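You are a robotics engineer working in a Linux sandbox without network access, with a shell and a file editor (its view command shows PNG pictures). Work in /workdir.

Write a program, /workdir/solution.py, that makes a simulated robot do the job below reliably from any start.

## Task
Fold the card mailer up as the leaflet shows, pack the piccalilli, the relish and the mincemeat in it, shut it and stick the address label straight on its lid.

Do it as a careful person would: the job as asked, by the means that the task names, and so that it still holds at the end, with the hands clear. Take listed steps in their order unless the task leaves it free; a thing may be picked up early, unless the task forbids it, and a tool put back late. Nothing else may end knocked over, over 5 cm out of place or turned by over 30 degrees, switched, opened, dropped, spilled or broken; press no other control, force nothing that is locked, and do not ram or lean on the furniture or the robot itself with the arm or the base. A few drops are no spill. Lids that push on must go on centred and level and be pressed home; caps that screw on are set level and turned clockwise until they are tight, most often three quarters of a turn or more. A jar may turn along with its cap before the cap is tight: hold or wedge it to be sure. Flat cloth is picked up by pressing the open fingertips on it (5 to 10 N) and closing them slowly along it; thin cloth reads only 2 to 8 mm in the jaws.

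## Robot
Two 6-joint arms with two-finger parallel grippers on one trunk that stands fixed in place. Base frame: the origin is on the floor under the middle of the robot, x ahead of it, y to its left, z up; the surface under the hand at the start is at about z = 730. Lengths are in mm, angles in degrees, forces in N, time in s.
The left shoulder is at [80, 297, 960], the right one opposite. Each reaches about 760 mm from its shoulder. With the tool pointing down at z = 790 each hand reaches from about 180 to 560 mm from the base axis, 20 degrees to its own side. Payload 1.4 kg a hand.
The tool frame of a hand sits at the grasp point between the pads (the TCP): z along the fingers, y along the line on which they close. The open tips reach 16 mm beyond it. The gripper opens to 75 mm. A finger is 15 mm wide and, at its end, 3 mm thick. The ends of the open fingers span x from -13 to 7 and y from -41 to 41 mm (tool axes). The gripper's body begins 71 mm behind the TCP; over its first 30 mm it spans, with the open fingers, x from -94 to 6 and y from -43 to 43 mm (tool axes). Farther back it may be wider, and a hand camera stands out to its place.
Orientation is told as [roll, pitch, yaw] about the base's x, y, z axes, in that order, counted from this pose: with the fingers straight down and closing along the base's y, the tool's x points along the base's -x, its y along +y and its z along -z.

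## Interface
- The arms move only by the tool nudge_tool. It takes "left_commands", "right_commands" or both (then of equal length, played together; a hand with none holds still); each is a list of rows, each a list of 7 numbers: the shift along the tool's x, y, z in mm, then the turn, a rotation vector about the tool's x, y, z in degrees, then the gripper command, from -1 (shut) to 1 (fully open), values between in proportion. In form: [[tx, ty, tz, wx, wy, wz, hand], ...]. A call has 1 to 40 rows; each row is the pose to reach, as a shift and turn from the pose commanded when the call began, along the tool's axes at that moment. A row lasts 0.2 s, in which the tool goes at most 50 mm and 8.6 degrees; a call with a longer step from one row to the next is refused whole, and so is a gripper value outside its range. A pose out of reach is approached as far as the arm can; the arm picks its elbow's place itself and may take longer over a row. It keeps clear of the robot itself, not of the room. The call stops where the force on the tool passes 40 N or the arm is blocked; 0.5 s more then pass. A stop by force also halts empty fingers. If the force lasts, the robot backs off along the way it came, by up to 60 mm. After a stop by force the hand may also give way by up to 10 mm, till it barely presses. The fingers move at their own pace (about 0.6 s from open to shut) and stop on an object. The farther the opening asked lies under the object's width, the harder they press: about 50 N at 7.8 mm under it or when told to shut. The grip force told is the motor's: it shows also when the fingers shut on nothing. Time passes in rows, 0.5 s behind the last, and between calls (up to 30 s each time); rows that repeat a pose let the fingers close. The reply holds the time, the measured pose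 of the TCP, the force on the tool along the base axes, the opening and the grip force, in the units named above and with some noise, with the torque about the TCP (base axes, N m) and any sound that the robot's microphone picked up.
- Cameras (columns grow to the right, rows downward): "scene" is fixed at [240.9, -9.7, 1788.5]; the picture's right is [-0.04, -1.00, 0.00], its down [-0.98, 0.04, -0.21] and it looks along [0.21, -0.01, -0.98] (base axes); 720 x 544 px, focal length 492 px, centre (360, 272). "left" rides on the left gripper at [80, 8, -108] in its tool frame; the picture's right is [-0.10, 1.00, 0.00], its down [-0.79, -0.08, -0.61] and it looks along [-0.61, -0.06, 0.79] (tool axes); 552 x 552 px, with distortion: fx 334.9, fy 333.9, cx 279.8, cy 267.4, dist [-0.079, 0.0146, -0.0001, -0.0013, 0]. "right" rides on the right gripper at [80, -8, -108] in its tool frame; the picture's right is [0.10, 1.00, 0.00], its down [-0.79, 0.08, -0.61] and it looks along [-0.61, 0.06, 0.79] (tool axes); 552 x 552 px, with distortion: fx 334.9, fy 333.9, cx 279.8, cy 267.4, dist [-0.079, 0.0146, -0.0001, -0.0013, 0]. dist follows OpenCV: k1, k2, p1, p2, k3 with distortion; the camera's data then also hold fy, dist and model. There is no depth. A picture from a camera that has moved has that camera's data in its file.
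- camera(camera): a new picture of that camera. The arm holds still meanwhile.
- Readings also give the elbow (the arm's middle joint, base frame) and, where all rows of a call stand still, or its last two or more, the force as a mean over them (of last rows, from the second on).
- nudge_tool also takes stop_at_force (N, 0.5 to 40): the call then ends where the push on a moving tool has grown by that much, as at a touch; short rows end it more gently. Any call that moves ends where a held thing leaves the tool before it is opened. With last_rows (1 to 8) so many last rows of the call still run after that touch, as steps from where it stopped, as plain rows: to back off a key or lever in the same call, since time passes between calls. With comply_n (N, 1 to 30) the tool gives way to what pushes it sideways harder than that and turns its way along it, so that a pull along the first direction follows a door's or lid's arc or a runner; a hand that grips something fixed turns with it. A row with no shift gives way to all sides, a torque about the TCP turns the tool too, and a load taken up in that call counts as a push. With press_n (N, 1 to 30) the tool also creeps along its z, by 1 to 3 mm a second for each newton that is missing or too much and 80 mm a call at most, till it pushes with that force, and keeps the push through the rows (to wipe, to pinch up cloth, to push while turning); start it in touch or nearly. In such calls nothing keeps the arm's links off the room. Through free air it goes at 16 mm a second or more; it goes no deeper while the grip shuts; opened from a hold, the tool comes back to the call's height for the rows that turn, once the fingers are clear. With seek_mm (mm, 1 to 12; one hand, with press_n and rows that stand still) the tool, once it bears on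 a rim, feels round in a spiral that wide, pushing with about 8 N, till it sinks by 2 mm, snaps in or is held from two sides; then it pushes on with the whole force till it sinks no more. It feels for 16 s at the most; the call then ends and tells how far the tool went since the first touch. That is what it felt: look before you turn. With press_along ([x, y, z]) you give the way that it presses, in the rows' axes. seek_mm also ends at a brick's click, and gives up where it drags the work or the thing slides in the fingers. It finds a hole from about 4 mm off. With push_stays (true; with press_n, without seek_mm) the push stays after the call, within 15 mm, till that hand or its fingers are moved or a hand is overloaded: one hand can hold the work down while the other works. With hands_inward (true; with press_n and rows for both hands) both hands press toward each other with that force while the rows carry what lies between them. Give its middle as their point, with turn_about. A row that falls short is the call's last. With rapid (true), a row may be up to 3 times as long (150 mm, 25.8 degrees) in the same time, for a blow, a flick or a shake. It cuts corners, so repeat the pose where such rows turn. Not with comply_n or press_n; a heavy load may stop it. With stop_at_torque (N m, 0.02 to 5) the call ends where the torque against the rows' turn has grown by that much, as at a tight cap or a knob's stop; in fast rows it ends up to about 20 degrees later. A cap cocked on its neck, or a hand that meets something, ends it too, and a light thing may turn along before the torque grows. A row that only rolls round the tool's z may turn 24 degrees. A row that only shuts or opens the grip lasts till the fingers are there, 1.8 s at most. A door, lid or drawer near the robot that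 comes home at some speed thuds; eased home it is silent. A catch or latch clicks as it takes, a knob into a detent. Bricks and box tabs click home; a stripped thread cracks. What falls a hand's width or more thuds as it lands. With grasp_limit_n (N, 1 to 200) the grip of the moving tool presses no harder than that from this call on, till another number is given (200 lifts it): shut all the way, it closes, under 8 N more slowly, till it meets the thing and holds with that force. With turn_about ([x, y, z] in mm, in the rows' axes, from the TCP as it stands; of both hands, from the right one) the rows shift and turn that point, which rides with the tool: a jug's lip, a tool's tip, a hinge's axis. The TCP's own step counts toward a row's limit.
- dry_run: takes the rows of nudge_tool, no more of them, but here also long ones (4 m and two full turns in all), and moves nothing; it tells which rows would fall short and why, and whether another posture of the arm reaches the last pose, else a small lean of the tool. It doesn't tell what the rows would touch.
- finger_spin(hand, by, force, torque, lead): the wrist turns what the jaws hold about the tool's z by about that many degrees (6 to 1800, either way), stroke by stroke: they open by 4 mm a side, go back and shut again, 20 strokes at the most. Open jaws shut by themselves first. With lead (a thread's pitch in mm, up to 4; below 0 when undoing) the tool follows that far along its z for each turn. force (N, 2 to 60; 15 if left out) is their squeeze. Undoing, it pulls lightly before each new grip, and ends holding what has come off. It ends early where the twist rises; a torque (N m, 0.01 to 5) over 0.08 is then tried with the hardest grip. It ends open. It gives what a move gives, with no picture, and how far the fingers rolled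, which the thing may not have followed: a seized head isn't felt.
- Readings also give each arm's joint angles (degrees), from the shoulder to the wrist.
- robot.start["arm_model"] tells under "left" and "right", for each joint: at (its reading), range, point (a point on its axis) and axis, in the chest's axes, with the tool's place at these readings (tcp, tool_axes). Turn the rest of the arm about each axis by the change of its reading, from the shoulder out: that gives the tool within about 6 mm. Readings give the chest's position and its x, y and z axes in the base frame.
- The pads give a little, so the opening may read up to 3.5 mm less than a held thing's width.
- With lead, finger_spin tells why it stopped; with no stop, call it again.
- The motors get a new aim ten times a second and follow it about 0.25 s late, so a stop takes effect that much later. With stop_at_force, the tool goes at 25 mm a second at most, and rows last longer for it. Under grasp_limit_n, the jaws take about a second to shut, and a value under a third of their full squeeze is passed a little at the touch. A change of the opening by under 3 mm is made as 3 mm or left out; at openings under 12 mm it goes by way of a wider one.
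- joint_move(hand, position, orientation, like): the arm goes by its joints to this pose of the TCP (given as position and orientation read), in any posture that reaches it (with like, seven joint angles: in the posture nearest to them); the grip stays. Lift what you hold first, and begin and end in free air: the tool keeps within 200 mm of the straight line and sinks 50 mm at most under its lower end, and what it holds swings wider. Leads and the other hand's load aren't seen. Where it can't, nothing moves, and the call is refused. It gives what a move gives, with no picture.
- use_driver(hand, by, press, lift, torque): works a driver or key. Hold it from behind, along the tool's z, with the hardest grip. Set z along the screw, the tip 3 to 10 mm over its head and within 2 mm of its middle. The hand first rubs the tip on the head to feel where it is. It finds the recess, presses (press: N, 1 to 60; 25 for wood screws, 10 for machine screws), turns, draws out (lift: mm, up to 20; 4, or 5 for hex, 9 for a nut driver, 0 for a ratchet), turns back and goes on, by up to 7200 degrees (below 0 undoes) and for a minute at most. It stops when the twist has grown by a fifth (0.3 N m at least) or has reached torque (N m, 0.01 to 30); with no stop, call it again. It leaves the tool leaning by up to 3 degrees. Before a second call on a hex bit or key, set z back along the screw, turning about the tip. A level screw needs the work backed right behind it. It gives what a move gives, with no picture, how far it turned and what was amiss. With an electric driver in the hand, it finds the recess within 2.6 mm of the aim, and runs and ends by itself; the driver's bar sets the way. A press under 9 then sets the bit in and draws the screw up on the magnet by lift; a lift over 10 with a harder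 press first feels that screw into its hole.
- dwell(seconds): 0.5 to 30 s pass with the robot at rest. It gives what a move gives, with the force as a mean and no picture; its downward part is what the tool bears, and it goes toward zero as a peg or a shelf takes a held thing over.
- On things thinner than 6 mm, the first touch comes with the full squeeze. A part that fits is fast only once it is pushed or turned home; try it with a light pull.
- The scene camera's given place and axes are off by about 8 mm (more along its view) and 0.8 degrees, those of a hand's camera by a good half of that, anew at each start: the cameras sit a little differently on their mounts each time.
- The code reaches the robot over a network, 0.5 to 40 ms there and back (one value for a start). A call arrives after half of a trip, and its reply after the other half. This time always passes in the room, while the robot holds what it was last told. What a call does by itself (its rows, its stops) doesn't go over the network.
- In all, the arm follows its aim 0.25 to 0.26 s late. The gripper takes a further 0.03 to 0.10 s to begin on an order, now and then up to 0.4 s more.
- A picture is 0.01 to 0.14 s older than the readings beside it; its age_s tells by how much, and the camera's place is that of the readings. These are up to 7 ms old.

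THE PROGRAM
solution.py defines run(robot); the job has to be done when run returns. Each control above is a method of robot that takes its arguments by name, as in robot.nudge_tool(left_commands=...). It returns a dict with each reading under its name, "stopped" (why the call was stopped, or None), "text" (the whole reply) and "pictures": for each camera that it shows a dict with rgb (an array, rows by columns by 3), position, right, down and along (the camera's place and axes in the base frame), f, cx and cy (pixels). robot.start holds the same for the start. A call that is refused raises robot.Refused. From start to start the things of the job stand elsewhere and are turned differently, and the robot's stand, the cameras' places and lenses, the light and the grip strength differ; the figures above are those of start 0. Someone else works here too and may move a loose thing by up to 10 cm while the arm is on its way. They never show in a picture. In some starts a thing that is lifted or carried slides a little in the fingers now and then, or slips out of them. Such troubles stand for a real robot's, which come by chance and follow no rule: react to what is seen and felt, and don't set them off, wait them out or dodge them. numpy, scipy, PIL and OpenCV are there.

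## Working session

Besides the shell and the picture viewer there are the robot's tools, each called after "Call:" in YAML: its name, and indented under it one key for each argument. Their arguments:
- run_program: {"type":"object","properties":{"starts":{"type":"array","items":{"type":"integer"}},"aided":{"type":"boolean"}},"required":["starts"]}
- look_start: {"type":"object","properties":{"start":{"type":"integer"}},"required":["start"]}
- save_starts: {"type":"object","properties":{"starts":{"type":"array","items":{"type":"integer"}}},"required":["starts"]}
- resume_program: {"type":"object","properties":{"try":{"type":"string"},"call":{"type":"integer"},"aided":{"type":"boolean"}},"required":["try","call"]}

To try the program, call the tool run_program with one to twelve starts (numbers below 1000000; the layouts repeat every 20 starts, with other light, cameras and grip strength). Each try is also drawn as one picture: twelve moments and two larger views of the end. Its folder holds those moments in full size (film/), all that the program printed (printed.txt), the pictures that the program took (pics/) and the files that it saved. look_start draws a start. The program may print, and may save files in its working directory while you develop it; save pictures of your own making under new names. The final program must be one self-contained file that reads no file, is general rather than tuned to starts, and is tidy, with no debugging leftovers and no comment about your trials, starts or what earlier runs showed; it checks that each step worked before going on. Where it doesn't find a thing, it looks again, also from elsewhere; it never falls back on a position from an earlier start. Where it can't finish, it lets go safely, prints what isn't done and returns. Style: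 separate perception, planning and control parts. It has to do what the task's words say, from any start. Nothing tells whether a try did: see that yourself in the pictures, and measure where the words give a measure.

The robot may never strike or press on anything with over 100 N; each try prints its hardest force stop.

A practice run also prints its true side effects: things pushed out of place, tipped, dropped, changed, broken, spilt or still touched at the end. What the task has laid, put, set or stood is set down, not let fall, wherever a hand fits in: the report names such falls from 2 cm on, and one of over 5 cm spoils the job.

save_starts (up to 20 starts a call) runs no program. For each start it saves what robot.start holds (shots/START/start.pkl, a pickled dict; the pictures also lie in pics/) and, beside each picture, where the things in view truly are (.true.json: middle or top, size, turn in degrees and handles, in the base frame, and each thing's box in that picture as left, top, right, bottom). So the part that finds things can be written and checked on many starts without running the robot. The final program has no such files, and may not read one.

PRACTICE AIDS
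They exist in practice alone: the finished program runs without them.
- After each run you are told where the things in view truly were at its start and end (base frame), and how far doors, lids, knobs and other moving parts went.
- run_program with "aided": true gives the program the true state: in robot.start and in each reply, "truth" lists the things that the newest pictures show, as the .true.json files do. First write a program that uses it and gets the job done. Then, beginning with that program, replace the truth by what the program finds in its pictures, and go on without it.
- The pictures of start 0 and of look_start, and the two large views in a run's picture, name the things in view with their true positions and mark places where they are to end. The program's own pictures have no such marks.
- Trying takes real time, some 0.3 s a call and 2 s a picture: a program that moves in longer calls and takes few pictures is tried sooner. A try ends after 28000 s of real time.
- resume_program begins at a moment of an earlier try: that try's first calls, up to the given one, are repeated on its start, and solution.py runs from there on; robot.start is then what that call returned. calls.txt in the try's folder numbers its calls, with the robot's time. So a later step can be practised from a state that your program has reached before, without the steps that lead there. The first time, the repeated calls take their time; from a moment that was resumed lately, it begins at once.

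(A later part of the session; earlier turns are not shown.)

```bash
cd /workdir && sed -n 380,700p src/d_plan.py
```

```text
def in_the_way(points, places):
    """Whether jars at these points hinder the folding of a blank that lies at one of these places."""
    x, y, _ = np.moveaxis([apply(inverse(place), points) for place in places], -1, 0)
    return np.any((x < 280) & (np.abs(y) < np.where(x < 120, 243, 185)), 0)


def well_on(board, jar):
    return np.all(np.abs(apply(inverse(board.frame), jar[:3, 3])[:2]) < board.half[:2] - 22)


def free_spot(arm, jar, board, places, things):
    """A place on the board near a jar, handy for the arm and out of the way."""
    (a, b, top) = board.half
    spots = apply(board.frame, lift(np.mgrid[40 - a:a - 40:10, 40 - b:b - 40:10].reshape(2, -1).T, top))
    spots = spots[~in_the_way(spots, [shifted(place, side * 15 * Y) for place in places for side in (-1, 1)])]
    gaps = np.linalg.norm(spots[:, None, :2] - things[::3, :2], axis=2).min(1)
    x, y, _ = apply(inverse(places[-1]), spots).T
    reach = np.linalg.norm(spots[:, :2] - arm.kin.base[:2], axis=1)
    cost = (np.linalg.norm(spots - jar[:3, 3], axis=1) + 20 * np.maximum(65 - gaps, 0) + 150 * ((x < 135) & (np.abs(y) < 320))
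            + 5 * np.maximum(np.abs(reach - 370) - 90, 0))
    return pose(None, spots[cost.argmin()])


def survey_poses(arm, blank):
    """Varied poses from which the hand's camera sees the blank."""
    rng = np.random.default_rng(0)
    poses = []
    for _ in range(4000):
        aim = apply(blank, np.r_[rng.uniform(-10, 70), rng.uniform(-50, 50), 0])
        way = bearing(arm, aim)
        axes = tool_axes(way + rng.uniform(-105, 105), rng.uniform(0, 50), way + rng.uniform(-110, 110))
        sight = axes @ unit((-0.38, 0, 0.92))
        tool = pose(axes, aim - sight * rng.uniform(190, 300) - axes @ vec(80, 0, -108))
        if (sight[2] < -0.65 and arm.kin.slack(arm.cal.solve(tool)) > 5 and platform_gap(tool) > 25
                and apply(tool, hand_points(75))[:, 2].min() > BOARD_Z + 65):
            poses.append(tool)
    angles = np.array([arm.cal.solve(t) for t in poses]) / (15, 20, 25, 30, 25, 50)
    chosen = [int(np.linalg.norm(angles - np.median(angles, 0), axis=1).argmin())]
    while len(chosen) < min(14, len(poses)):
        chosen.append(int(np.linalg.norm(angles[:, None] - angles[chosen], axis=2).min(1).argmax()))
    order = [chosen.pop(0)]
    while chosen:
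        order.append(chosen.pop(int(np.linalg.norm(angles[chosen] - angles[order[-1]], axis=1).argmin())))
    return [poses[i] for i in order]


ANY_WAY = postures(range(-180, 180, 20), (0, 12, 22, 32, 45, 58), range(0, 360, 20))
LEVEL_TIPS = np.array([turn(Z, spin) @ tool_axes(0, lean) for spin in range(0, 360, 15) for lean in (-10, 0, 10, 20)])
HOLDING = postures(range(-180, 180, 30), (0, 10, 20, 30, 40), range(0, 360, 30))


CREASE_MOMENT = {"front wall": 260.0, "back wall": 260.0, "lid": 230.0, "tuck flap": 210.0, "ear": 25.0, "wing": 125.0,
                 "outer wall": 150.0, "wall top": 140.0}


def face_touch(mailer, name, flat, force=0.0, gap=0.0, **finger):
    """A touch on a panel's outer face, or so far short of it."""
    point, into = mailer.on_face(name, *flat)
    return Touch(point - gap * into, into, mailer, force * into, **finger)


def gripping(normal, along, leans, tilts=(0,)):
    """Ways of holding the hand that close along a face's normal: leant within the face, and tilted out of it."""
    return np.array([turn(np.cross(normal, along), tilt) @ np.c_[np.cross(y, z), y, z]
                     for z in (turn(normal, lean) @ along for lean in leans) for y in (normal, -normal) for tilt in tilts])


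def pad_toward(finger, direction, within):
    """A liking for postures in which this finger's pad faces a direction."""
    def cost(turns):
        off = np.degrees(np.arccos(np.clip(-finger * turns[:, :, 1] @ direction, -1, 1)))
        return np.where(off <= within, 0.002 * off ** 2, np.inf)
    return cost


def front_wall_stroke(mailer, y, finger, top):
    """An open finger's pad takes the raised edge of the front wall and carries it over."""
    rest, ahead = mailer.angles["front wall"], mailer.direction("base", X)
    hand = dict(width=70.0, finger=finger, liking=pad_toward(finger, ahead, 30))
    touches = []
    for angle in [rest, rest, *np.linspace(rest, 75, 6)[1:], *np.linspace(75, top, 6)[1:]]:
        bent = mailer.bent({"front wall": angle})
        moment = CREASE_MOMENT["front wall"] * min((angle - rest) / 18, 1)
        if angle > 85:
            touches.append(face_touch(bent, "front wall", (-88, y), moment / 52.5, **hand))
            continue
        edge, normal = bent.on_face("front wall", -104, y)
        push = normal * moment / 52.5
        lacking = max(np.interp(angle, (rest, 30, 60), (3.5, 8, 3)) - push @ ahead, 0)
        push = push + bent.direction("front wall", X) * lacking / np.cos(np.radians(angle))
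        depth = min(edge[2] - BOARD_Z - 1.5, np.interp(angle, (40, 75), (9, 15)))
        touches.append(Touch(edge, ahead, bent, push, depth=depth, **hand))
    return [touches[0]._replace(point=touches[0].point - 13 * ahead, push=-2.5 * Z)] + touches[1:]


def tipped(mailer, angle):
    """The mailer tipped up about the foot of its front wall."""
    return mailer.moved(mailer.place @ about(vec(-51.5, 0, -THICK), -Y, angle))


def lid_touch(mailer, finger, depth, force=2.0, short=(0, 0)):
    """An open finger's pad under the right edge of the lid, where the tuck flap begins."""
    point, normal = mailer.on_face("tuck flap", 214, -74.7 - short[0])
    facing, across = pad_toward(finger, normal, 50), mailer.direction("base", Y)
    return Touch(point - short[1] * normal, normal, mailer, force * normal, 60.0, finger, depth,
                 lambda turns: np.where(turns[:, :, 2] @ across > 0.58, facing(turns), np.inf))


def back_wall_stroke(mailer, finger, angles):
    return [lid_touch(mailer.bent({"back wall": angle, "lid": min(angle / 2.5, 9)}), finger, min(10 + angle / 3, 28))
            for angle in angles]


def lid_push(mailer, spot, top):
    """The shut fingers push the raised lid from behind, near its crease, and so fold the back wall."""
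    rest, touches = mailer.angles["back wall"], []
    for angle in [rest, *np.linspace(rest, top, int((top - rest) / 14) + 2)[1:]]:
        bent = mailer.bent({"back wall": angle})
        liking = tip_first(0, bent.direction("lid", Z), most=0.3)
        force = 3 * (angle - rest) / (spot[0] - 51.5)
        touches.append(face_touch(bent, "lid", spot, force, 0 if touches else 12, liking=liking))
    return touches


def lid_back(mailer, angle):
    """The shut fingers lean the upright lid back, out of the hands' way."""
    rest, touches = mailer.angles["lid"], []
    for now in np.linspace(rest + 8, angle, 6):
        bent = mailer.bent({"lid": now})
        into = bent.direction("lid", -Z)
        touches.append(Touch(bent.point("lid", 182, -45, 0), into, mailer.bent({"lid": min(now, rest)}),
                             (now < rest) * 1.8 * into, liking=tip_first(0, into)))
    return touches


def bearing_low(touch, name, foot, most):
    """The touch with a liking for postures that bear far from the panel's crease and near the crease at its parent's
    foot, so that the parent does not give way instead."""
    panel, depths = PANELS[name], np.arange(16, -36, -3)
    _, low_x, _, thick = (np.interp(-depths, -FINGER_SECTIONS[:, 0], column) for column in FINGER_SECTIONS.T)
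    edges = np.vstack([np.c_[x + 0 * depths, touch.finger * (touch.width / 2 + y * thick), depths]
                       for x in (low_x, 7) for y in (0, 1)])

    def cost(turns):
        tools = inverse(touch.mailer.frames[name]) @ touching(turns, touch)
        points = edges @ tools[:, :3, :3].transpose(0, 2, 1) + tools[:, None, :3, 3]
        depth = np.where(panel.covers(points.reshape(-1, 3)).reshape(len(turns), -1), points[..., 2] + THICK, -99)
        levers = (np.abs(points[..., 0]) - foot) / np.maximum((points - panel.hinge) @ panel.outward - 4, 1)
        ratio = np.average(levers, 1, np.exp(depth - depth.max(1, keepdims=True)))
        return np.where((ratio < most) & (depth.max(1) < 9), 12 * (ratio / most) ** 4 + 0.1 * depth.max(1) ** 2, np.inf)
    return touch._replace(liking=cost)


def ear_stroke(mailer, side, end, top):
    """An open finger goes behind an ear and swings it in."""
    name, s, e = f"{side} {end} ear", SIDES[side], 1 if end == "back" else -1
    rest, touches = mailer.angles[name], []
    for angle in np.linspace(rest, top, int((top - rest) / 26) + 2):
        bent = mailer.bent({name: angle, end + " wall": np.interp(angle, (50, 150), (78, 62))})
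        spot = (e * np.interp(angle, (0, 90), (69, 66)), s * 117)
        touch = face_touch(bent, name, spot, CREASE_MOMENT["ear"] / 30 * (angle - rest) / 110, width=44.0, finger=-s * e)
        touches.append(bearing_low(touch, name, 51.5, 1.15))
    first = touches[0]
    overhang = (first.mailer.point(name, e * 98, s * 112, 0) - mailer.point(name, e * 98, s * 112, 0)) @ first.into
    back = unit(first.into * (1, 1, 0)) * (9 + max(overhang, 0))
    return [first._replace(point=first.point - back, mailer=mailer)] + touches


def open_ears(mailer, side):
    return [end for end in ("front", "back") if mailer.angles[f"{side} {end} ear"] < 60]


def rolled(mailer, side, outer, roll):
    return mailer.bent(side_angles(side, outer, roll))


def roll_of(mailer, side):
    return mailer.angles[side + " wall top"] + mailer.angles[side + " inner wall"]


def is_locked(mailer, side):
    return mailer.angles[side + " outer wall"] > 80 and roll_of(mailer, side) > 165


def heeled(mailer, side, angle):
    """The mailer with one side raised, resting on the end of the other side's flap or on that side's wall."""
    s = SIDES[side]
    far = 92 if mailer.angles[other_side(side) + " outer wall"] > 45 else 202
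    return mailer.moved(mailer.place @ about(vec(0, -s * far, -THICK), s * X, angle))


def side_touches(mailer, side, x, steps):
    """Touches of the outer finger at a side flap. A step gives the fingertip's place (out, up), the hand's lean and
    opening, its inward force, and the angles that the flap then has."""
    s = SIDES[side]
    inward = mailer.direction("base", -s * Y)

    def leaning(angle):
        def cost(turns):
            off = np.degrees(np.arcsin(-s * turns[:, 2, 1])) - angle
            return np.where((s * turns[:, :, 1] @ inward < 0) & (np.abs(off) < 3), 0.1 * off ** 2, np.inf)
        return cost

    return [Touch(mailer.point("base", x, s * out, up), 0 * Z, rolled(mailer, side, outer, roll),
                  force * unit(inward * max(90 - roll, 0) - 40 * Z), width,
                  s, 0.0, leaning(lean)) for out, up, lean, width, force, outer, roll in steps]


ROLL_SIDE = ((184, 6, 52, 0, 0, 30, 0), (128, 10, 52, 0, 0, 40, 30), (136, 17, 52, 28, 0, 60, 30),
             (142, 30, 52, 54, 0, 78, 20), (138, 38, 52, 72, 0, 88, 20), (118, 33, 52, 72, 1.5, 90, 40),
             (103, 23, 52, 71, 2, 90, 62), (96, 14, 40, 62, 2, 90, 92), (95, 10, 27, 53, 2.5, 90, 116),
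             (95, 7, 15, 40, 3, 90, 140), (95, 5, 3, 26, 3, 90, 160), (94, 6, 0, 10.2, 3, 90, 180))


def wall_top_touch(mailer, side):
    """The fingertips, a little apart, press the rolled wall down so that its tab clicks into the floor."""
    across = mailer.direction("base", Y)
    return Touch(mailer.point("base", -14, SIDES[side] * 85.5, 55), -Z, rolled(mailer, side, 90, 180), -12 * Z, 5.0,
                 liking=lambda turns: np.where(np.abs(turns[:, :, 2] @ across) < 0.1, 0.0, np.inf))


JAR_SLOTS = dict(zip(JARS, ((17, 0), (-3, -46), (-3, 46))))
JAR_LEANS = np.arange(-30, 76, 5)


def jar_grasps(arm, jar, width, room):
    """For each lean of the hand against the jar, the best grasp of a jar with this pose, and its cost."""
    headings = range(0, 360, 10)
    tools = np.array([jar @ pose(turn(Z, h) @ tool_axes(0, lean), (0, 0, 27)) for lean in JAR_LEANS for h in headings])
    cost = strain(arm, tools, width, room, care=6) + 0.3 * strain(arm, shifted(tools, 35 * Z), width, room)
    cost = (cost + 0.002 * lean_of(tools[:, :3, :3]) ** 2).reshape(len(JAR_LEANS), -1)
    return tools.reshape(*cost.shape, 4, 4)[range(len(cost)), cost.argmin(1)], cost.min(1)


def clear_of_flaps(spot):
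    """Whether a jar that stands here leaves room for the lid's wings and its tuck flap."""
    return spot[0] > -12 and abs(spot[1]) < 54


TWIST_SPOTS = {"left lid wing": [((166, 106), range(-165, -104, 10))], "right lid wing": [((166, -106), range(105, 166, 10))],
               "tuck flap": [((229, y), range(120, 241, 10)) for y in (-35, 0, 35)]}


class Twist:
    """The ways in which a hand can grip a flap and turn it through these shapes of the mailer."""

    def __init__(self, arm, name, mailer, shapes, things):
        self.arm, self.touches = arm, [Touch(None, None, shape, width=3.0) for shape in shapes]
        grasps = np.array([pose(np.c_[np.cross(up, heading(way)), up, heading(way)], vec(*spot, -THICK / 2) - 16 * heading(way))
                           for spot, ways in TWIST_SPOTS[name] for way in ways for up in (Z, -Z)])
        self.paths = np.array([shape.frames[name] @ grasps for shape in shapes])
        self.cost = strain(arm, drawn_back(self.paths[0], 45), 48.0, Room([mailer], things))
        for shape, tools in zip(shapes, self.paths):
            self.cost += strain(arm, tools, 3.0, Room([shape], things, (name,)))

    def best(self, other):
        cost = self.cost + sum(nearness(arms_margin(self.arm, tools, 12.0, other)) for tools in self.paths)
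        return list(self.paths[:, cost.argmin()]), cost.min()


def wing_plough(mailer, side):
    """With one finger behind the lid, the other pushes the half-raised wing in until it lies between them."""
    s, normal = SIDES[side], mailer.direction("lid", Z)
    inward = mailer.direction("lid", -s * Y)
    steps = ((118, 0, 58), (92, 2, 66), (76, 3, 102), (58, 2, 136), (40, 1, 148))
    touches = [Touch(mailer.point("lid", 162, s * y, 7), 0 * Z, mailer.bent({side + " lid wing": angle}), force * inward, 36.0)
               for y, force, angle in steps]
    return touches, gripping(normal, inward, -s * np.arange(0, 51, 5))


def by_rim(mailer, side, force):
    """Ways of pressing on the outer edge of a side wall's top, clear of the lid."""
    turns = gripping(mailer.direction("base", X), -Z, range(-20, 21, 10), range(-40, 41, 10))
    tools = np.concatenate([touching(turns, Touch(mailer.point("base", x, SIDES[side] * 91.5, 53), 0 * Z, None))
                            for x in (-25, 0, 20)])
    return Holds(tools, 0.004 * lean_of(tools[:, :3, :3]) ** 2 + 100 * tools[:, 2, 0] ** 2, force, 0.0)


CURLING = ((0, 66, 10, 232), (22, 84, 22, 236), (35, 97, 30, 240), (45, 105, 36, 242), (54, 108, 36, 240), (65, 107, 36, 237))
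SHUTTING = ((72, 103, 28, 170), (78, 99, 17, 170), (84, 95, 4, 170), (90, 90, -14, 176))


def shutting_stroke(mailer, y, finger):
    """With the tuck flap's crease between the fingers, one finger brings the lid over and curls the flap in behind the
    front wall; then the hand rolls, and the other finger pushes the lid down. A step gives the angles of the lid and
    the flap, the hand's lean, and where the finger bears."""
    def step(name, finger, lid, tuck, lean, x):
        liking = pad_toward(finger * (-1 if name == "lid" else 1), mailer.direction("base", turn(-Y, lean) @ X), 5)
        return face_touch(mailer.bent({"lid": lid, "tuck flap": tuck}), name, (x, y), 6, width=36.0, finger=finger, liking=liking)

    def bending(touch):
        bent, creases = touch.mailer, ("lid", "tuck flap")
        levers = [np.cross(bent.direction(name, PANELS[name].axis), touch.point - bent.point(name, *PANELS[name].hinge))
                  for name in creases]
        moments = vec(1.8, 2.6) * [bent.angles[name] - mailer.angles[name] for name in creases]
        return touch._replace(push=np.linalg.pinv(levers) @ moments)

    start = mailer.angles["lid"], mailer.angles["tuck flap"], 0, 231
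    touches = [bending(step("tuck flap", finger, *values)) for values in (start, *CURLING)]
    touches += [step("lid", -finger, *values) for values in SHUTTING]
    touches.insert(0, touches[0]._replace(point=touches[0].point - 12 * touches[0].into))
    return touches, gripping(mailer.direction("base", X), -Z, range(-40, 41, 10), range(-40, 41, 4))


LABEL_HEADING = 45
LABEL_GRASP = pose(tool_axes(LABEL_HEADING - 90, 64, LABEL_HEADING), (-19, 0, 0)) @ pose(None, -fingertip(0, 0))
LABEL_SPOT = vec(0, -20, 53)
```

```bash
cd /workdir && sed -n 1,330p src/e_job.py
```

```text
# ======================================================================
# The job
# ======================================================================

class Bench:
    """What is known of the things on the table, and the looks and moves that all steps share."""

    def __init__(self, robot):
        self.rig = Rig(robot)
        self.left, self.right = self.rig.left, self.rig.right
        self.mailer = self.board = self.feeder = self.label = None
        self.jars, self.idle = {}, {self.left, self.right}

    # ------------------------------------------------------------------ looking

    def park(self, *arms):
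        self.rig.play({arm: by_joints(arm, arm.wanted, park_pose(arm)) for arm in arms})

    def survey(self):
        rig = self.rig
        self.park(self.left, self.right)
        scene = View(rig.robot.camera(camera="scene")["pictures"]["scene"])
        blank, _ = find_blank(scene, CARD_Z, (360, -60), 240, np.arange(-10, 10.1, 2))
        for arm in (self.left, self.right):
            views = []
            for tool in survey_poses(arm, blank):
                rig.travel(arm, tool)
                views.append(rig.look(arm))
                arm.cal.add(views[-1], arm.q, arm.lead, blank)
            ends = [finger_tip(views, arm.cal.given_mount, end) for end in Calibration.FINGER_ENDS]
            if all(e is not None for e in ends):
                arm.cal.ends = (views[0], np.array(ends))
            self.park(arm)
        self.mailer = Mailer(calibrate([self.left.cal, self.right.cal], blank))
        for arm in (self.left, self.right):
            arm.wanted = arm.pose

    def look_down(self, arm, aim, distance):
        self.go(arm, view_from_above(arm, aim, distance, self.room()), 75)
        self.idle.add(arm)
        return self.rig.look(arm)

    def explore(self):
        """Looks over both ends of the board."""
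        views = [self.look_down(arm, self.mailer.point("base", x, 320 * arm.side, 0), 400)
                 for arm in (self.right, self.left) for x in (0, 190)]
        self.see_things(views)

    def observe(self, expected=None, still=()):
        """Looks at the mailer with both hands; those that are not to keep still go where they see it well."""
        before, self.mailer = self.mailer, self.mailer.bent(expected or {})
        goals = {arm: watch_pose(arm, self.mailer) for arm in (self.left, self.right) if arm not in still}
        for arm in sorted(goals, key=lambda arm: -self.elbow_room(arm, goals[arm])):
            if np.linalg.norm(untwist(inverse(arm.wanted) @ goals[arm])) > 25:
                self.go(arm, goals[arm], 75)
            self.idle.add(arm)
        self.see_mailer([self.rig.look(arm) for arm in (self.left, self.right)], before)

    # ------------------------------------------------------------------ moving and holding

    def things(self):
        """Points on the loose jars, the label's feeder and the leaflet behind the board."""
        points = [apply(jar, JAR_POINTS) for jar in self.jars.values()] + [np.zeros((0, 3))]
        if self.board is not None:
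            foot = self.board.frame @ pose(turn(Y, 30), (self.board.half[0] + 26) * X)
            points.append(Block(foot, (0, 10), (-230, 230), (0, 290)).edges(20))
        if self.feeder is not None:
            points.append(self.feeder.edges(12))
        return np.vstack(points)

    def room(self):
        return Room([self.mailer], self.things())

    def stance(self, arm):
        return Stance(arm, arm.straining(arm.wanted, arm.push), arm.opening)

    def elbow_room(self, arm, *tools):
        return arms_margin(arm, np.array(tools), 75.0, self.stance(self.rig.other(arm))).min()

    def make_room(self, arm, *tools):
        """Stows the other arm if it stands idle in the way."""
        if self.rig.other(arm) in self.idle and self.elbow_room(arm, *tools) < 12:
            self.stow(self.rig.other(arm))

    def go(self, arm, goal, width, load=0.0):
        """Moves a hand through free air; a load is the radius of what it holds."""
        self.idle.discard(arm)
        self.make_room(arm, goal)
        path = plan_route(arm, goal, width, self.room(), self.stance(self.rig.other(arm)), load)
        arm.opening, arm.trim = arm.opening if load else width, np.zeros(6)
        self.rig.play({arm: path}, rest=1)

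    def stow(self, arm):
        self.go(arm, park_pose(arm), arm.opening)
        self.idle.add(arm)

    def stroke(self, arm, touches, turns=ANY_WAY, **ways):
        return Stroke(arm, touches, turns, self.things(), **ways)

    def plan_hold(self, strokes, holds):
        """The pose of the hand that holds the mailer down, and the poses of the other hand's strokes beside it."""
        holder = self.rig.other(strokes[0].arm)
        holder.tip = fingertip(0, 0)
        room = Room([touch.mailer for stroke in strokes for touch in stroke.touches], self.things())
        best = (np.inf, None, None)
        for hold, cost in holding_poses(holder, holds, room):
            if cost < best[0]:
                stance = Stance(holder, holder.straining(hold, -holds.force * Z), holds.width)
                paths, costs = zip(*(stroke.best(stance) for stroke in strokes))
                best = min(best, (cost + sum(costs), hold, paths), key=lambda plan: plan[0])
        if best[1] is None:
            raise Trouble("there is no room for both hands at the mailer")
        trace_plan(holder, best[0], [best[1]], *best[2])
        return best[1:]

    def hold(self, arm, tool, force, width=0.0):
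        arm.tip = fingertip(0, 0)
        self.go(arm, shifted(tool, 22 * Z), width)
        self.rig.drive(arm, [shifted(tool, 4 * Z), tool, tool], [0 * Z, -Z, -force * Z])
        trace(self, arm, "hold")

    def let_go(self, arm, away=25 * Z):
        arm.trim = np.zeros(6)
        self.rig.drive(arm, [arm.wanted, shifted(arm.wanted, away)], [0 * Z, 0 * Z], rest=0)

    def reach(self, arm, touches, tools, step=12.0):
        """Moves a finger through these touches."""
        arm.tip, arm.opening = fingertip(touches[-1].width, touches[-1].finger, touches[-1].depth), touches[-1].width
        self.rig.drive(arm, tools, [t.push for t in touches], step)

    def sweep(self, arm, touches, tools, step=9.0):
        """Pushes a panel through these touches, as hard as it takes to keep to the way."""
        for touch, tool in zip(touches, tools):
            self.reach(arm, [touch], [tool], step)
            trace(self, arm, " s")
            if np.linalg.norm(arm.miss) > 2:
                arm.insist()

    def set_crease(self, arm, seconds):
        """Holds a fold for a while, so that it springs back less."""
        self.rig.drive(arm, [arm.wanted], [arm.push])
        self.rig.note(self.rig.robot.dwell(seconds=seconds))
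        trace(self, arm, "set")

    def back_off(self, arm, tools, step=18.0):
        arm.trim = np.zeros(6)
        self.rig.drive(arm, tools, np.zeros((len(tools), 3)), step, rest=0)

    def release(self, arm, width, back):
        self.rig.grip(arm, width, rows=1, grasp_limit_n=200)
        self.back_off(arm, [drawn_back(arm.wanted, back)])

    # ------------------------------------------------------------------ moving the mailer

    def slide(self, place):
        """Drags the mailer over the board with the open fingertips."""
        mailer, there = self.mailer, self.mailer.moved(place)
        arm = self.left if mailer.place[1, 3] + place[1, 3] > -60 else self.right
        height, force, drag = (53, 10, 5) if mailer.angles["lid"] > 80 else (0, 6, 2.5)
        touches = [Touch(m.point("base", 0, 0, height), -Z, m, -force * Z, 70.0) for m in (mailer, there)]
        (start, _), _ = self.stroke(arm, touches, LEVEL_TIPS, turning=1).best()
        end = place @ inverse(mailer.place) @ start
        self.make_room(arm, start, end)
        self.hold(arm, start, force, 70.0)
        push = drag * unit(end[:3, 3] - start[:3, 3]) - force * Z
        self.rig.drive(arm, [start, end], [push, push], 8, 2)
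        trace(self, arm, "slid")
        for _ in range(2):
            if np.linalg.norm(arm.miss) > 5:
                arm.insist()
                self.rig.drive(arm, [end], [push])
                trace(self, arm, "slid")
        arm.trim = np.zeros(6)
        self.rig.drive(arm, [arm.pose], [-force * Z])
        self.let_go(arm)
        self.mailer = there
        self.observe()

    def take_wall(self, arm, tool):
        """Grips a wall; the front wall comes upright thereby."""
        mailer = self.mailer
        arm.tip = fingertip(0, 0)
        astride = shifted(tool, mailer.direction("base", -X) * 24 * math.cos(math.radians(mailer.angles["front wall"])))
        self.go(arm, drawn_back(astride, 55), 28 if mailer.contents else 56)
        self.rig.drive(arm, [astride], [0 * Z])
        self.rig.move(arm, tool, width=20, step=4)
        self.rig.grip(arm, 0, grasp_limit_n=32)
        self.mailer = mailer.bent({"front wall": 90})
        trace(self, arm, "took")

    def carry(self, arm, place, force=0.0):
        """Moves the mailer, which this hand holds, to a place."""
        tool = place @ inverse(self.mailer.place) @ arm.wanted
        self.make_room(arm, tool)
        self.rig.drive(arm, [tool], [-force * Z], step=8, swing=2)
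        self.mailer = self.mailer.moved(place)
        trace(self, arm, "carry")

    def bring(self, holder, there, strokes, walls, force):
        """Takes the mailer by a wall to where these strokes are to be made; returns the poses for them."""
        hold, paths = self.plan_hold(strokes, by_walls(there, holder.hand, walls, force))
        self.take_wall(holder, self.mailer.place @ inverse(there.place) @ hold)
        self.carry(holder, there.place)
        return paths

    def put_down(self, arm):
        self.rig.move(arm, arm.wanted)
        self.release(arm, 28, 55)


class Job(Bench):
    """The steps of the job. Each ends with a look at what it has done."""

    # ------------------------------------------------------------------ folding the tray

    def raise_front_edge(self):
        """Pinches the flat front wall between its edge and the floor, and rolls the hand to lift the edge."""
        rig, arm, place = self.rig, self.right, self.mailer.place

        def tool(roll, x, z):
            axes = turn(Y, roll) @ tool_axes(90)
            return place @ pose(axes, vec(x, -35, z) - axes @ arm.tip)

        arm.tip = fingertip(75, -1)
        self.make_room(arm, tool(26, -37, 0))
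        self.go(arm, tool(-2.5, -33, 25), 75)
        rig.move(arm, tool(-2.5, -33, 7), step=8)
        rig.settle(arm)
        rig.drive(arm, [tool(-2.5, -33, 0), tool(-3, -33, 0)], [0 * Z, -14 * Z], step=3)
        arm.tip = fingertip(67, -1)
        rig.move(arm, tool(-3, -35, 0), width=67, push=-26 * Z)
        arm.tip = fingertip(65, -1)
        rig.move(arm, tool(-3, -37, 0), width=52, push=-26 * Z, grasp_limit_n=17, rest=5)
        trace(self, arm, "pinched")
        arm.tip = fingertip(arm.width, -1)
        rig.drive(arm, [tool(26, -37, 0)], [-26 * Z], swing=2)
        trace(self, arm, "rolled")
        rig.move(arm, tool(26, -35, 0), width=75, push=-14 * Z, grasp_limit_n=200)
        self.let_go(arm)
        self.observe({"front wall": 10})

    def raise_lid(self):
        """One hand presses the raised front edge down, which tips the lid up; the other goes under the lid."""
        arm, holder, mailer = self.right, self.left, self.mailer
        low, high = (tipped(mailer, angle).bent({"front wall": angle}) for angle in (5, mailer.angles["front wall"]))
        touches = [lid_touch(low, -1, 10, 0, (28, 3)), lid_touch(low, -1, 12, 0, (0, 3))]
        touches += back_wall_stroke(mailer, -1, (15, 30, 48, 66, 88))
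        hold, (tools,) = self.plan_hold([self.stroke(arm, touches, turning=30)],
                                        pressing(mailer, "base", (-15, 5, 25), (0, 25, 50), 24))
        press, _ = holding_poses(holder, pressing(high, "front wall", (-90,), (30,), 8), Room([high], self.things()), 1)[0]
        self.go(arm, shifted(tools[0], 12 * Z), 60)
        self.hold(holder, press, 8)
        self.reach(arm, touches[:2], tools[:2], 8)
        trace(self, arm, "under")
        self.let_go(holder)
        self.mailer = tipped(mailer, 5)
        self.hold(holder, hold, 24)
        self.mailer = mailer
        self.reach(arm, touches[2:], tools[2:])
        trace(self, arm, "raised")
        self.back_off(arm, tools[-2:2:-1] + [drawn_back(tools[3], 50)])
        self.let_go(holder)
        self.observe({"back wall": 45})

    def fold_front_wall(self):
        arm, holder, mailer = self.right, self.left, self.mailer
        touches = front_wall_stroke(mailer, -42, 1, 141)
        turns = gripping(mailer.direction("base", X), -Z, range(-32, 33, 8), (-5, -9))
        hold, (tools,) = self.plan_hold([self.stroke(arm, touches, turns, upright=0.008, turning=10)],
                                        pressing(mailer, "base", (12, 20), (25, 40, 55), 28))
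        self.go(arm, shifted(tools[0], 25 * Z), 70)
        self.hold(holder, hold, 28)
        self.reach(arm, touches[:1], tools[:1], 8)
        self.reach(arm, touches[1:2], tools[1:2], 6)
        self.reach(arm, touches[2:6], tools[2:6], 6)
        self.sweep(arm, touches[6:], tools[6:], 6)
        self.set_crease(arm, 10)
        self.back_off(arm, tools[-2:5:-1] + [shifted(tools[6], 40 * Z)])
        self.let_go(holder)
        self.observe({"front wall": 80})

    def fold_back_wall(self):
        arm, holder, mailer = self.right, self.left, self.mailer
        lifting = back_wall_stroke(mailer, -1, np.linspace(mailer.angles["back wall"] - 14, 125, 7))
        pushing = lid_push(mailer.bent({"back wall": 64}), (120, -62), 147)
        hold, (first, second) = self.plan_hold([self.stroke(arm, touches, turning=30) for touches in (lifting, pushing)],
                                               pressing(mailer, "left outer wall", (-20, 0), (160, 180), 28))
        self.go(arm, drawn_back(first[0], 50), 60)
        self.hold(holder, hold, 28)
        self.reach(arm, lifting[:4], first[:4])
        self.sweep(arm, lifting[4:], first[4:], 12)
        self.set_crease(arm, 4)
        self.back_off(arm, first[-2:1:-1] + [drawn_back(first[2], 55)])
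        trace(self, arm, "off")
        self.mailer = pushing[0].mailer
        self.go(arm, drawn_back(second[0], 40), 0)
        self.reach(arm, pushing[:1], second[:1])
        self.sweep(arm, pushing[1:-1], second[1:-1])
        arm.trim = np.zeros(6)
        self.reach(arm, [pushing[-1]._replace(push=8 * unit(pushing[-1].into - Z))], second[-1:])
        self.set_crease(arm, 14)
        self.back_off(arm, second[-2::-1] + [drawn_back(second[0], 40)])
        self.let_go(holder)
        self.observe({"back wall": 84})

    def fold_ears(self, side):
        arm = self.rig.arms[side]
        holder, mailer = self.rig.other(arm), self.mailer
        ends = open_ears(mailer, side)
        strokes = [ear_stroke(mailer, side, end, 150) for end in ends]
        holds = pressing(mailer, "base", (-20, 0, 20), holder.side * vec(0, 25, 50), 16)
        hold, paths = self.plan_hold([self.stroke(arm, touches) for touches in strokes], holds)
        self.hold(holder, hold, 16)
        for end, touches, tools in zip(ends, strokes, paths):
            self.go(arm, drawn_back(tools[0], 50), 44)
            self.reach(arm, touches[:1], tools[:1])
            self.reach(arm, touches[1:-2], tools[1:-2], 9)
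            self.sweep(arm, touches[-2:], tools[-2:])
            self.set_crease(arm, 3)
            self.back_off(arm, tools[-2:-4:-1] + [drawn_back(tools[-3], 50)])
            trace(self, arm, "off")
            self.mailer = self.mailer.bent({f"{side} {end} ear": 85})
        self.let_go(holder)
        self.observe({f"{side} {end} ear": 85 for end in ends})

    def side_strokes(self, side, mailer):
        arm = self.rig.arms[side]
        turns = gripping(mailer.direction("base", Y), -Z, range(-40, 41, 5), range(-56, 57, 4))
```

```bash
cd /workdir && sed -n 330,660p src/e_job.py
```

```text
        turns = gripping(mailer.direction("base", Y), -Z, range(-40, 41, 5), range(-56, 57, 4))
        steps = ROLL_SIDE[5:] if roll_of(mailer, side) > 50 else ROLL_SIDE
        return [self.stroke(arm, side_touches(mailer, side, -22, steps), turns, turning=22),
                self.stroke(arm, [wall_top_touch(mailer, side)])]

    def roll_side_wall(self, side, strokes, paths):
        """While the other hand holds the mailer, takes a side flap up, rolls it over the ears and presses it home."""
        arm = self.rig.arms[side]
        rig, holder, mailer = self.rig, self.rig.other(arm), self.mailer
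        (rolling, (top,)), (tools, (press,)) = (stroke.touches for stroke in strokes), paths
        if mailer.angles[side + " outer wall"] < 22:
            self.carry(holder, heeled(mailer, side, 8.5).place)
        self.go(arm, drawn_back(tools[0], 55), rolling[0].width)
        self.reach(arm, rolling[:2], tools[:2])
        self.carry(holder, mailer.place, 4)
        self.observe({side + " outer wall": max(mailer.angles[side + " outer wall"], 32)}, (arm, holder))
        shift = self.mailer.place @ inverse(mailer.place)
        for touch, tool in zip(rolling[2:-1], tools[2:-1]):
            self.reach(arm, [touch], [shift @ tool], 8)
            trace(self, arm, " roll")
        pinch, clicks, arm.tip = shift @ tools[-1], rig.clicks, fingertip(0, 0)
        for _ in range(4):
            if rig.clicks == clicks:
                rig.move(arm, pinch, width=0, rest=5, grasp_limit_n=200)
                trace(self, arm, "squeeze")
                rig.grip(arm, rolling[-1].width)
                rig.drive(arm, [shifted(pinch, 20 * Z), pinch] * 2, [3 * Z, -4 * Z] * 2, 5, rest=2)
                trace(self, arm, "rub")
        off = apply(inverse(self.mailer.place), arm.at)[1] - arm.side * 87.3
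        shift = shifted(shift, self.mailer.direction("base", off * Y))
        self.release(arm, 30, 65)
        trace(self, arm, "released")
        self.mailer = rolled(self.mailer, side, 90, 180)
        self.go(arm, shifted(shift @ press, 12 * Z), top.width)
        rig.settle(arm)
        self.reach(arm, [top._replace(push=-2 * Z), top], [shift @ press] * 2, 6)
        trace(self, arm, "pressed")
        self.let_go(arm)

    def fold_first_side(self):
        arm, holder, mailer = self.right, self.left, self.mailer.bent({"front wall": 90})
        righting = lid_push(mailer.bent({"back wall": min(mailer.angles["back wall"], 84)}), (135, -55), 90)
        strokes = [self.stroke(arm, righting)] + self.side_strokes("right", mailer.bent({"back wall": 84}))
        tools, *paths = self.bring(holder, mailer, strokes, ["front"], 6)
        self.go(arm, drawn_back(tools[0], 40), 0)
        self.reach(arm, righting[:1], tools[:1])
        self.sweep(arm, righting[1:], tools[1:])
        self.back_off(arm, [tools[0], drawn_back(tools[0], 40)])
        self.mailer = self.mailer.bent({"back wall": 84})
        self.roll_side_wall("right", strokes[1:], paths)
        self.put_down(holder)
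        self.observe(side_angles("right", 90, 180))

    def lean_lid_back(self):
        arm, holder, touches = self.right, self.left, lid_back(self.mailer, -60)
        hold, (tools,) = self.plan_hold([self.stroke(arm, touches)], pressing(self.mailer, "base", (-22, -8), (20, 45), 12))
        self.hold(holder, hold, 12)
        self.go(arm, drawn_back(tools[0], 30), 0)
        self.sweep(arm, touches, tools)
        self.set_crease(arm, 2)
        self.back_off(arm, tools[-2:0:-1])
        self.let_go(holder)
        self.observe({"lid": -28})

    def fold_second_side(self):
        holder, place = self.right, self.mailer.place
        jars = [apply(inverse(place), jar[:3, 3]) for jar in self.jars.values()]
        nearest = min([y for x, y, _ in jars if abs(x + 20) < 130 and y > 0], default=999)
        there = self.mailer.moved(packing_place(self.board, min(place[1, 3] - np.clip(320 - nearest, 0, 120), 0)))
        strokes = self.side_strokes("left", there)
        self.roll_side_wall("left", strokes, self.bring(holder, there, strokes, ["side"], 6))
        self.idle.add(self.left)
        self.go(self.left, watch_pose(self.left, self.mailer.moved(packing_place(self.board))), 75)
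        self.carry(holder, packing_place(self.board))
        self.put_down(holder)
        self.observe(side_angles("left", 90, 180))

    # ------------------------------------------------------------------ the jars

    def places(self):
        """Where the blank lies, and will lie while it is folded."""
        shapes = (self.mailer.bent(angles) for angles in ({}, {"back wall": 45}, {"front wall": 90, "back wall": 90}))
        return [self.mailer.place] + [work_place(self.board, shape) for shape in shapes]

    def nearer_arm(self, thing):
        return self.left if thing[1, 3] > -80 else self.right

    def jar_moves(self, arm, name, goal):
        """The poses in which to take a jar and to set it down at a goal, and their cost."""
        jar = self.jars.pop(name)
        room = self.room()
        self.jars[name] = jar
        (picks, first), (places, second) = jar_grasps(arm, jar, 64, room), jar_grasps(arm, goal, 56, room)
        best = (first + second).argmin()
        trace_plan(arm, first[best] + second[best], [picks[best], places[best]])
        return picks[best], places[best], first[best] + second[best]

    def take_jar(self, arm, name, pick):
        rig, planned = self.rig, self.jars[name]
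        arm.tip = 0 * Z
        self.go(arm, drawn_back(pick, 65), 64)
        rig.settle(arm, 2)
        self.see_jar([rig.look(arm)], name)
        off = self.jars[name][:3, 3] - planned[:3, 3]
        if np.linalg.norm(off) > 14:
            raise Trouble(f"the {name} has been moved")
        pick = shifted(pick, off)
        rig.creep(arm, [drawn_back(pick, 40), drawn_back(pick, 18), pick])
        rig.grip(arm, 0, grasp_limit_n=30)
        trace(self, arm, "gripped")
        held = (self.jars[name][:3, 3] + 27 * Z - arm.at) @ pick[:3, :3] * (1, 0, 1)
        rig.move(arm, shifted(pick, 16 * Z), step=8)
        if arm.width < 30:
            raise Trouble(f"the {name} is not in the hand")
        del self.jars[name]
        return held

    def set_jar_down(self, arm, place):
        self.rig.drive(arm, [place], [-3 * Z], 8, rest=3)
        trace(self, arm, "set")
        self.rig.grip(arm, 52, grasp_limit_n=200)
        self.back_off(arm, [shifted(place, 40 * Z), drawn_back(shifted(place, 40 * Z), 30)])

    def move_aside(self, name):
        arm = self.nearer_arm(self.jars[name])
        goal = free_spot(arm, self.jars[name], self.board, self.places(), self.things())
        pick, place, cost = self.jar_moves(arm, name, goal)
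        if not np.isfinite(cost):
            raise Trouble(f"the {name} is out of reach")
        place = place @ pose(None, -self.take_jar(arm, name, pick))
        self.go(arm, shifted(place, 16 * Z), 42, 33)
        self.set_jar_down(arm, place)
        self.jars[name] = goal
        self.idle.add(arm)
        self.see_jar([self.rig.look(arm)], name)

    def pack(self, name):
        rig, arm, mailer = self.rig, self.nearer_arm(self.jars[name]), self.mailer
        goal = mailer.place @ pose(None, (*JAR_SLOTS[name], 0))
        pick, place, cost = self.jar_moves(arm, name, goal)
        if cost > 60 or not well_on(self.board, self.jars[name]):
            return self.move_aside(name)
        self.make_room(arm, place, shifted(place, 68 * Z))
        place = place @ pose(None, -self.take_jar(arm, name, pick))
        beside = shifted(place, mailer.direction("base", Y) * (arm.side * 140 - JAR_SLOTS[name][1]))
        if abs(apply(inverse(mailer.place), arm.at)[1]) > 200:
            self.go(arm, shifted(beside, 24 * Z), 42, 33)
            rig.move(arm, shifted(beside, 66 * Z), shifted(place, 66 * Z))
        else:
            self.go(arm, shifted(place, 66 * Z), 42, 33)
        rig.settle(arm)
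        rig.creep(arm, [shifted(place, height * Z) for height in (56, 45, 28, 12)])
        self.set_jar_down(arm, place)
        self.jars[name] = goal
        self.see_jar([rig.look(arm)], name)
        spot = apply(inverse(mailer.place), self.jars[name][:3, 3])
        trace(self, arm, f"packed {spot}")
        if clear_of_flaps(spot) and spot[0] < 35 and spot[2] < 12:
            del self.jars[name]
            self.mailer = mailer.filled({**mailer.contents, name: spot[:2]})
        self.observe()

    # ------------------------------------------------------------------ shutting

    def twist(self, arm, tools):
        """Grips a flap, folds it through these poses, and lets it go half way back."""
        rig = self.rig
        arm.tip = fingertip(0, 0)
        self.go(arm, drawn_back(tools[0], 45), 48)
        rig.move(arm, tools[0], step=12)
        rig.settle(arm, 2)
        rig.grip(arm, 0)
        trace(self, arm, "gripped")
        rig.drive(arm, tools[1:], np.zeros((len(tools) - 1, 3)), rest=4)
        trace(self, arm, "twisted")
        self.back_off(arm, tools[-2:1:-1])
        self.release(arm, 30, 45)
        trace(self, arm, "off")

    def fold_wing(self, side):
        arm, name = self.rig.arms[side], side + " lid wing"
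        holder = self.rig.other(arm)
        there = self.mailer.moved(packing_place(self.board, -20 * arm.side))
        strokes = [self.stroke(arm, *wing_plough(there, side), upright=0, turning=6)]
        if there.angles[name] < 40:
            shapes = [there.bent({name: angle}) for angle in np.linspace(max(there.angles[name], 16), 114, 6)]
            strokes.append(Twist(arm, name, there, shapes, self.things()))
        paths = self.bring(holder, there, strokes, ["front", "side"], 14)
        self.carry(holder, there.place, 14)
        self.observe(still=[holder])
        tools, *twisting = [[self.mailer.frames["lid"] @ inverse(there.frames["lid"]) @ tool for tool in path] for path in paths]
        if twisting:
            self.twist(arm, *twisting)
            self.mailer = self.mailer.bent({name: 58})
        self.go(arm, drawn_back(tools[0], 15), 36)
        self.sweep(arm, strokes[0].touches, tools)
        self.rig.move(arm, shifted(tools[-1], self.mailer.direction("lid", -4 * Z)), width=22, rest=4)
        self.set_crease(arm, 3)
        self.release(arm, 40, 85)
        trace(self, arm, "off")
        self.put_down(holder)
        self.observe({name: 90})

    def fold_tuck(self):
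        arm, holder, mailer = self.right, self.left, self.mailer
        shapes = [mailer.bent({"lid": lid, "tuck flap": tuck})
                  for lid, tuck in np.linspace((mailer.angles["lid"], max(mailer.angles["tuck flap"], 16)), (-42, 108), 6)]
        hold, (tools,) = self.plan_hold([Twist(arm, "tuck flap", mailer, shapes, self.things())], by_rim(mailer, "left", 14))
        self.hold(holder, hold, 14)
        self.twist(arm, tools)
        self.let_go(holder)
        self.observe({"tuck flap": 57})

    def shut(self):
        arm, holder, mailer = self.right, self.left, self.mailer
        stroke = self.stroke(arm, *shutting_stroke(mailer, -20, 1), turning=22)
        hold, (tools,) = self.plan_hold([stroke], by_rim(mailer, "left", 16))
        touches, last = stroke.touches, -len(SHUTTING)
        self.go(arm, shifted(tools[0], 30 * Z), 36)
        self.hold(holder, hold, 16)
        self.reach(arm, touches[:1], tools[:1])
        self.rig.settle(arm, 2)
        self.sweep(arm, touches[1:last], tools[1:last])
        for touch, tool in zip(touches[last:], tools[last:]):
            self.reach(arm, [touch], [tool], 6)
            trace(self, arm, " down")
        self.rig.drive(arm, tools[-1:], [-14 * Z], rest=4)
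        self.set_crease(arm, 5)
        self.let_go(arm)
        self.let_go(holder)
        self.observe({"lid": 90, "tuck flap": 90})

    # ------------------------------------------------------------------ the label

    def take_label(self):
        rig, arm = self.rig, self.right
        self.see_label([self.look_down(arm, self.label[:3, 3], 230)])
        grasp, back = shifted(self.label @ LABEL_GRASP, 4 * Z), self.label[:3, :3] @ -heading(LABEL_HEADING)
        arm.tip = fingertip(0, 0)
        self.go(arm, shifted(grasp, 45 * back), 26)
        rig.settle(arm)
        rig.creep(arm, [shifted(grasp, far * back) for far in (30, 14, 0)])
        trace(self, arm, "at")
        rig.grip(arm, 0)
        rig.move(arm, shifted(grasp, vec(-5, 0, 45)), step=5)
        trace(self, arm, "got")

    def stick_label(self):
        """One hand lays the label on the lid; the other holds it there while the first draws out from under it."""
        rig, arm, helper, mailer = self.rig, self.right, self.left, self.mailer
        laid = mailer.place @ shifted(LABEL_GRASP, LABEL_SPOT)
        axes = mailer.place[:3, :3] @ tool_axes(-70, 25, -70)
        presses = [pose(axes, apply(mailer.place, LABEL_SPOT + (x, y, 2)) - axes @ fingertip(0, 0))
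                   for x, y in ((18, 25), (0, 0), (-18, -28), (18, -28), (-18, 28))]
        self.take_label()
        self.go(arm, shifted(laid, 50 * Z), 0, 40)
        rig.settle(arm)
        self.see_held_label([rig.look(helper)])
        rig.move(arm, shifted(laid, 5 * Z), step=4)
        rig.grip(arm, 8)
        self.hold(helper, presses[0], 8)
        rig.move(arm, shifted(arm.wanted, mailer.direction("base", 6 * Z - 40 * heading(30))), step=3)
        self.stow(arm)
        for tool in presses[1:]:
            rig.drive(helper, [helper.wanted, shifted(helper.wanted, 10 * Z), shifted(tool, 10 * Z), tool, tool],
                      [0 * Z] * 4 + [-10 * Z], rest=3)
        self.let_go(helper)
        self.label = mailer.place @ pose(None, LABEL_SPOT)
        self.observe()

    # ------------------------------------------------------------------ the order of the steps

    def steps(self):
        """What is still to be done, in its order: the name and the action of each step."""
        mailer, angle = self.mailer, self.mailer.angles
        locked = {side: is_locked(mailer, side) for side in SIDES}
        flat, shut = angle["back wall"] < 25, angle["lid"] > 84
        place = work_place(self.board, mailer)
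        steps = [(f"move the {name} aside", flat and in_the_way(jar[:3, 3], self.places()), self.move_aside, name)
                 for name, jar in self.jars.items()]
        steps += [("slide the blank", angle["back wall"] < 62 and astray(mailer.place, place), self.slide, place),
                  ("raise the front edge", angle["front wall"] < 6, self.raise_front_edge),
                  ("raise the lid", flat, self.raise_lid),
                  ("fold the front wall", angle["front wall"] < 62, self.fold_front_wall),
                  ("fold the back wall", angle["back wall"] < 62, self.fold_back_wall)]
        steps += [(f"fold the {side} ears", not locked[side] and open_ears(mailer, side), self.fold_ears, side)
                  for side in ("right", "left")]
        steps += [("fold the right wall", not locked["right"], self.fold_first_side),
                  ("lean the lid back", angle["lid"] > -15 and self.jars, self.lean_lid_back),
                  ("fold the left wall", not locked["left"], self.fold_second_side)]
        steps += [(f"pack the {name}", name not in mailer.contents, self.pack, name) for name in JARS]
        steps += [(f"fold the {side} wing", not shut and angle[side + " lid wing"] < 80, self.fold_wing, side) for side in SIDES]
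        steps += [("fold the tuck flap", not shut and angle["tuck flap"] < 40, self.fold_tuck),
                  ("shut the lid", not shut, self.shut)]
        if np.linalg.norm(apply(inverse(mailer.place), self.label[:3, 3])[:2]) > 100:
            steps += [("slide the mailer", astray(mailer.place, LABELLING_PLACE), self.slide, LABELLING_PLACE),
                      ("stick the label on", True, self.stick_label)]
        return [(name, partial(*action)) for name, needed, *action in steps if needed]

    def retreat(self):
        """Lets go of the card and takes both hands off it."""
        for arm in {self.left, self.right} - self.idle:
            try:
                self.back_off(arm, [arm.wanted])
                self.release(arm, min(arm.width + 14, 75), 45)
            except Trouble:
                arm.restart()

    def work(self):
        tries = Counter()
        while self.steps():
            name, action = self.steps()[0]
            tries[name] += 1
            if tries[name] > 5:
                return
            trace_step(self, name)
            try:
                action()
            except Trouble as trouble:
                print(f"Could not {name}: {trouble}.")
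                self.retreat()
                self.observe()
```

```bash
cd /workdir && cat lay.py all.sh fm.py ob.py lib.py last.sh; ls runs/078_start7 | head -60
```

```text
import x
from x import *
out=[]
lib.trace_plan=lambda arm,cost,*p: out.append(f'{cost:.0f}')
lib.trace_step=lambda job,name: out.append(''.join(w[0] for w in name.split() if w!='the')+':')
x.log=lib.print=lambda *a: out.append('['+' '.join(map(str,a)).strip()[-70:]+']')
for s in map(int,sys.argv[1:]):
    out.clear(); t0=time.time(); job=fake_job(s)
    try: job.work()
    except Exception: out.append(traceback.format_exc()[-600:])
    print('L',s,' '.join(out).replace(': ',':'),f'sim {job.rig.robot.t:.0f} calls {job.rig.robot.n} cpu {time.time()-t0:.0f}',flush=True)
export OMP_NUM_THREADS=1 OPENBLAS_NUM_THREADS=1; cd /workdir
echo ${@:-0 1 2 3 4 5 6 7 8 9 10 11 12 13 14 15 16 17 18 19} | xargs -n 1 -P 2 python lay.py 2>&1 | sed 's/\[PLATFORM gap right 2\] //g' | cut -c1-420
from ob import *
def draw(fit,m,h=330):
    out=[]
    for s in fit.sights:
        im=cv2.resize(s.view.rgb,None,fx=2,fy=2,interpolation=cv2.INTER_CUBIC)
        o,p,a,off,mer=s.match(m,2)
        for q,k in zip(s.view.project(p+s.shift)*2+.5,mer): cv2.circle(im,tuple(np.round(q*8).astype(int).tolist()),14,(0,60,255) if k>.25 else (255,0,0),-1,cv2.LINE_AA,3)
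        out.append(im[:2*h])
    return out
def one(p):
    d=load(p); t0=time.time(); fit=MailerFit(d['views'],d['mailer']); m=fit.find([d['mailer'],d['args'][0]]); T=d['fresh']; A=true_angles(T)
    e=untwist(inverse(d['D']@true_place(T))@m.place)[[0,1,5]].round(1) if 'M' in T else None
    print(p[5:-4].replace('_start','/').replace('mailer',''),e,f'sc{fit.score(m):.0f}',' '.join(f"{ab(n)}={m.angles[n]:.0f}"+(f"/{A[n]:.0f}" if n in A else '?') for n in NAMES[1:] if abs(m.angles[n]-A.get(n,d['mailer'].angles[n]))>4),f'{time.time()-t0:.1f}s',flush=True)
    return draw(fit,m)
if __name__=='__main__':
    ims=[i for g in sys.argv[1:] for p in sorted(glob.glob(g)) for i in one(p)]
    sheet(ims[-6:],'v/s.png',2,800)
from x import *
from dev import sheet
def load(p):
    d=pickle.load(open(p,'rb')); vs=[]
    for w in d['views']:
        v=View.__new__(View); v.__dict__.update(w); v.rgb=cv2.imdecode(w['png'],1); v.image=cv2.GaussianBlur(v.rgb.astype(np.float32),(0,0),.7); vs.append(v)
    d['views']=vs; return d
if __name__=='__main__':
    ps=sorted(glob.glob(sys.argv[1])); ims=[v.rgb for p in ps for v in load(p)['views']]; print(ps)
    sheet(ims[:20],'v/s.png',int(sys.argv[3]) if len(sys.argv)>3 else 4,int(sys.argv[2]) if len(sys.argv)>2 else 360)
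import glob
for _f in sorted(glob.glob('/workdir/src/*.py')): exec(compile(open(_f).read(),_f,'exec'))
np.set_printoptions(suppress=True,precision=1,linewidth=200)
cd /workdir; d=$(ls -d runs/* | tail -1); echo $d; cat $d/log.txt
at108.pkl
at129.pkl
at155.pkl
at178.pkl
at201.pkl
at261.pkl
at312.pkl
at69.pkl
at80.pkl
at94.pkl
calls.txt
film
film.png
log.txt
mailer0080.pkl
mailer0094.pkl
mailer0108.pkl
mailer0129.pkl
mailer0155.pkl
mailer0178.pkl
mailer0201.pkl
mailer0216.pkl
mailer0261.pkl
mailer0275.pkl
mailer0312.pkl
pics
printed.txt
solution.py
things0069.pkl
```

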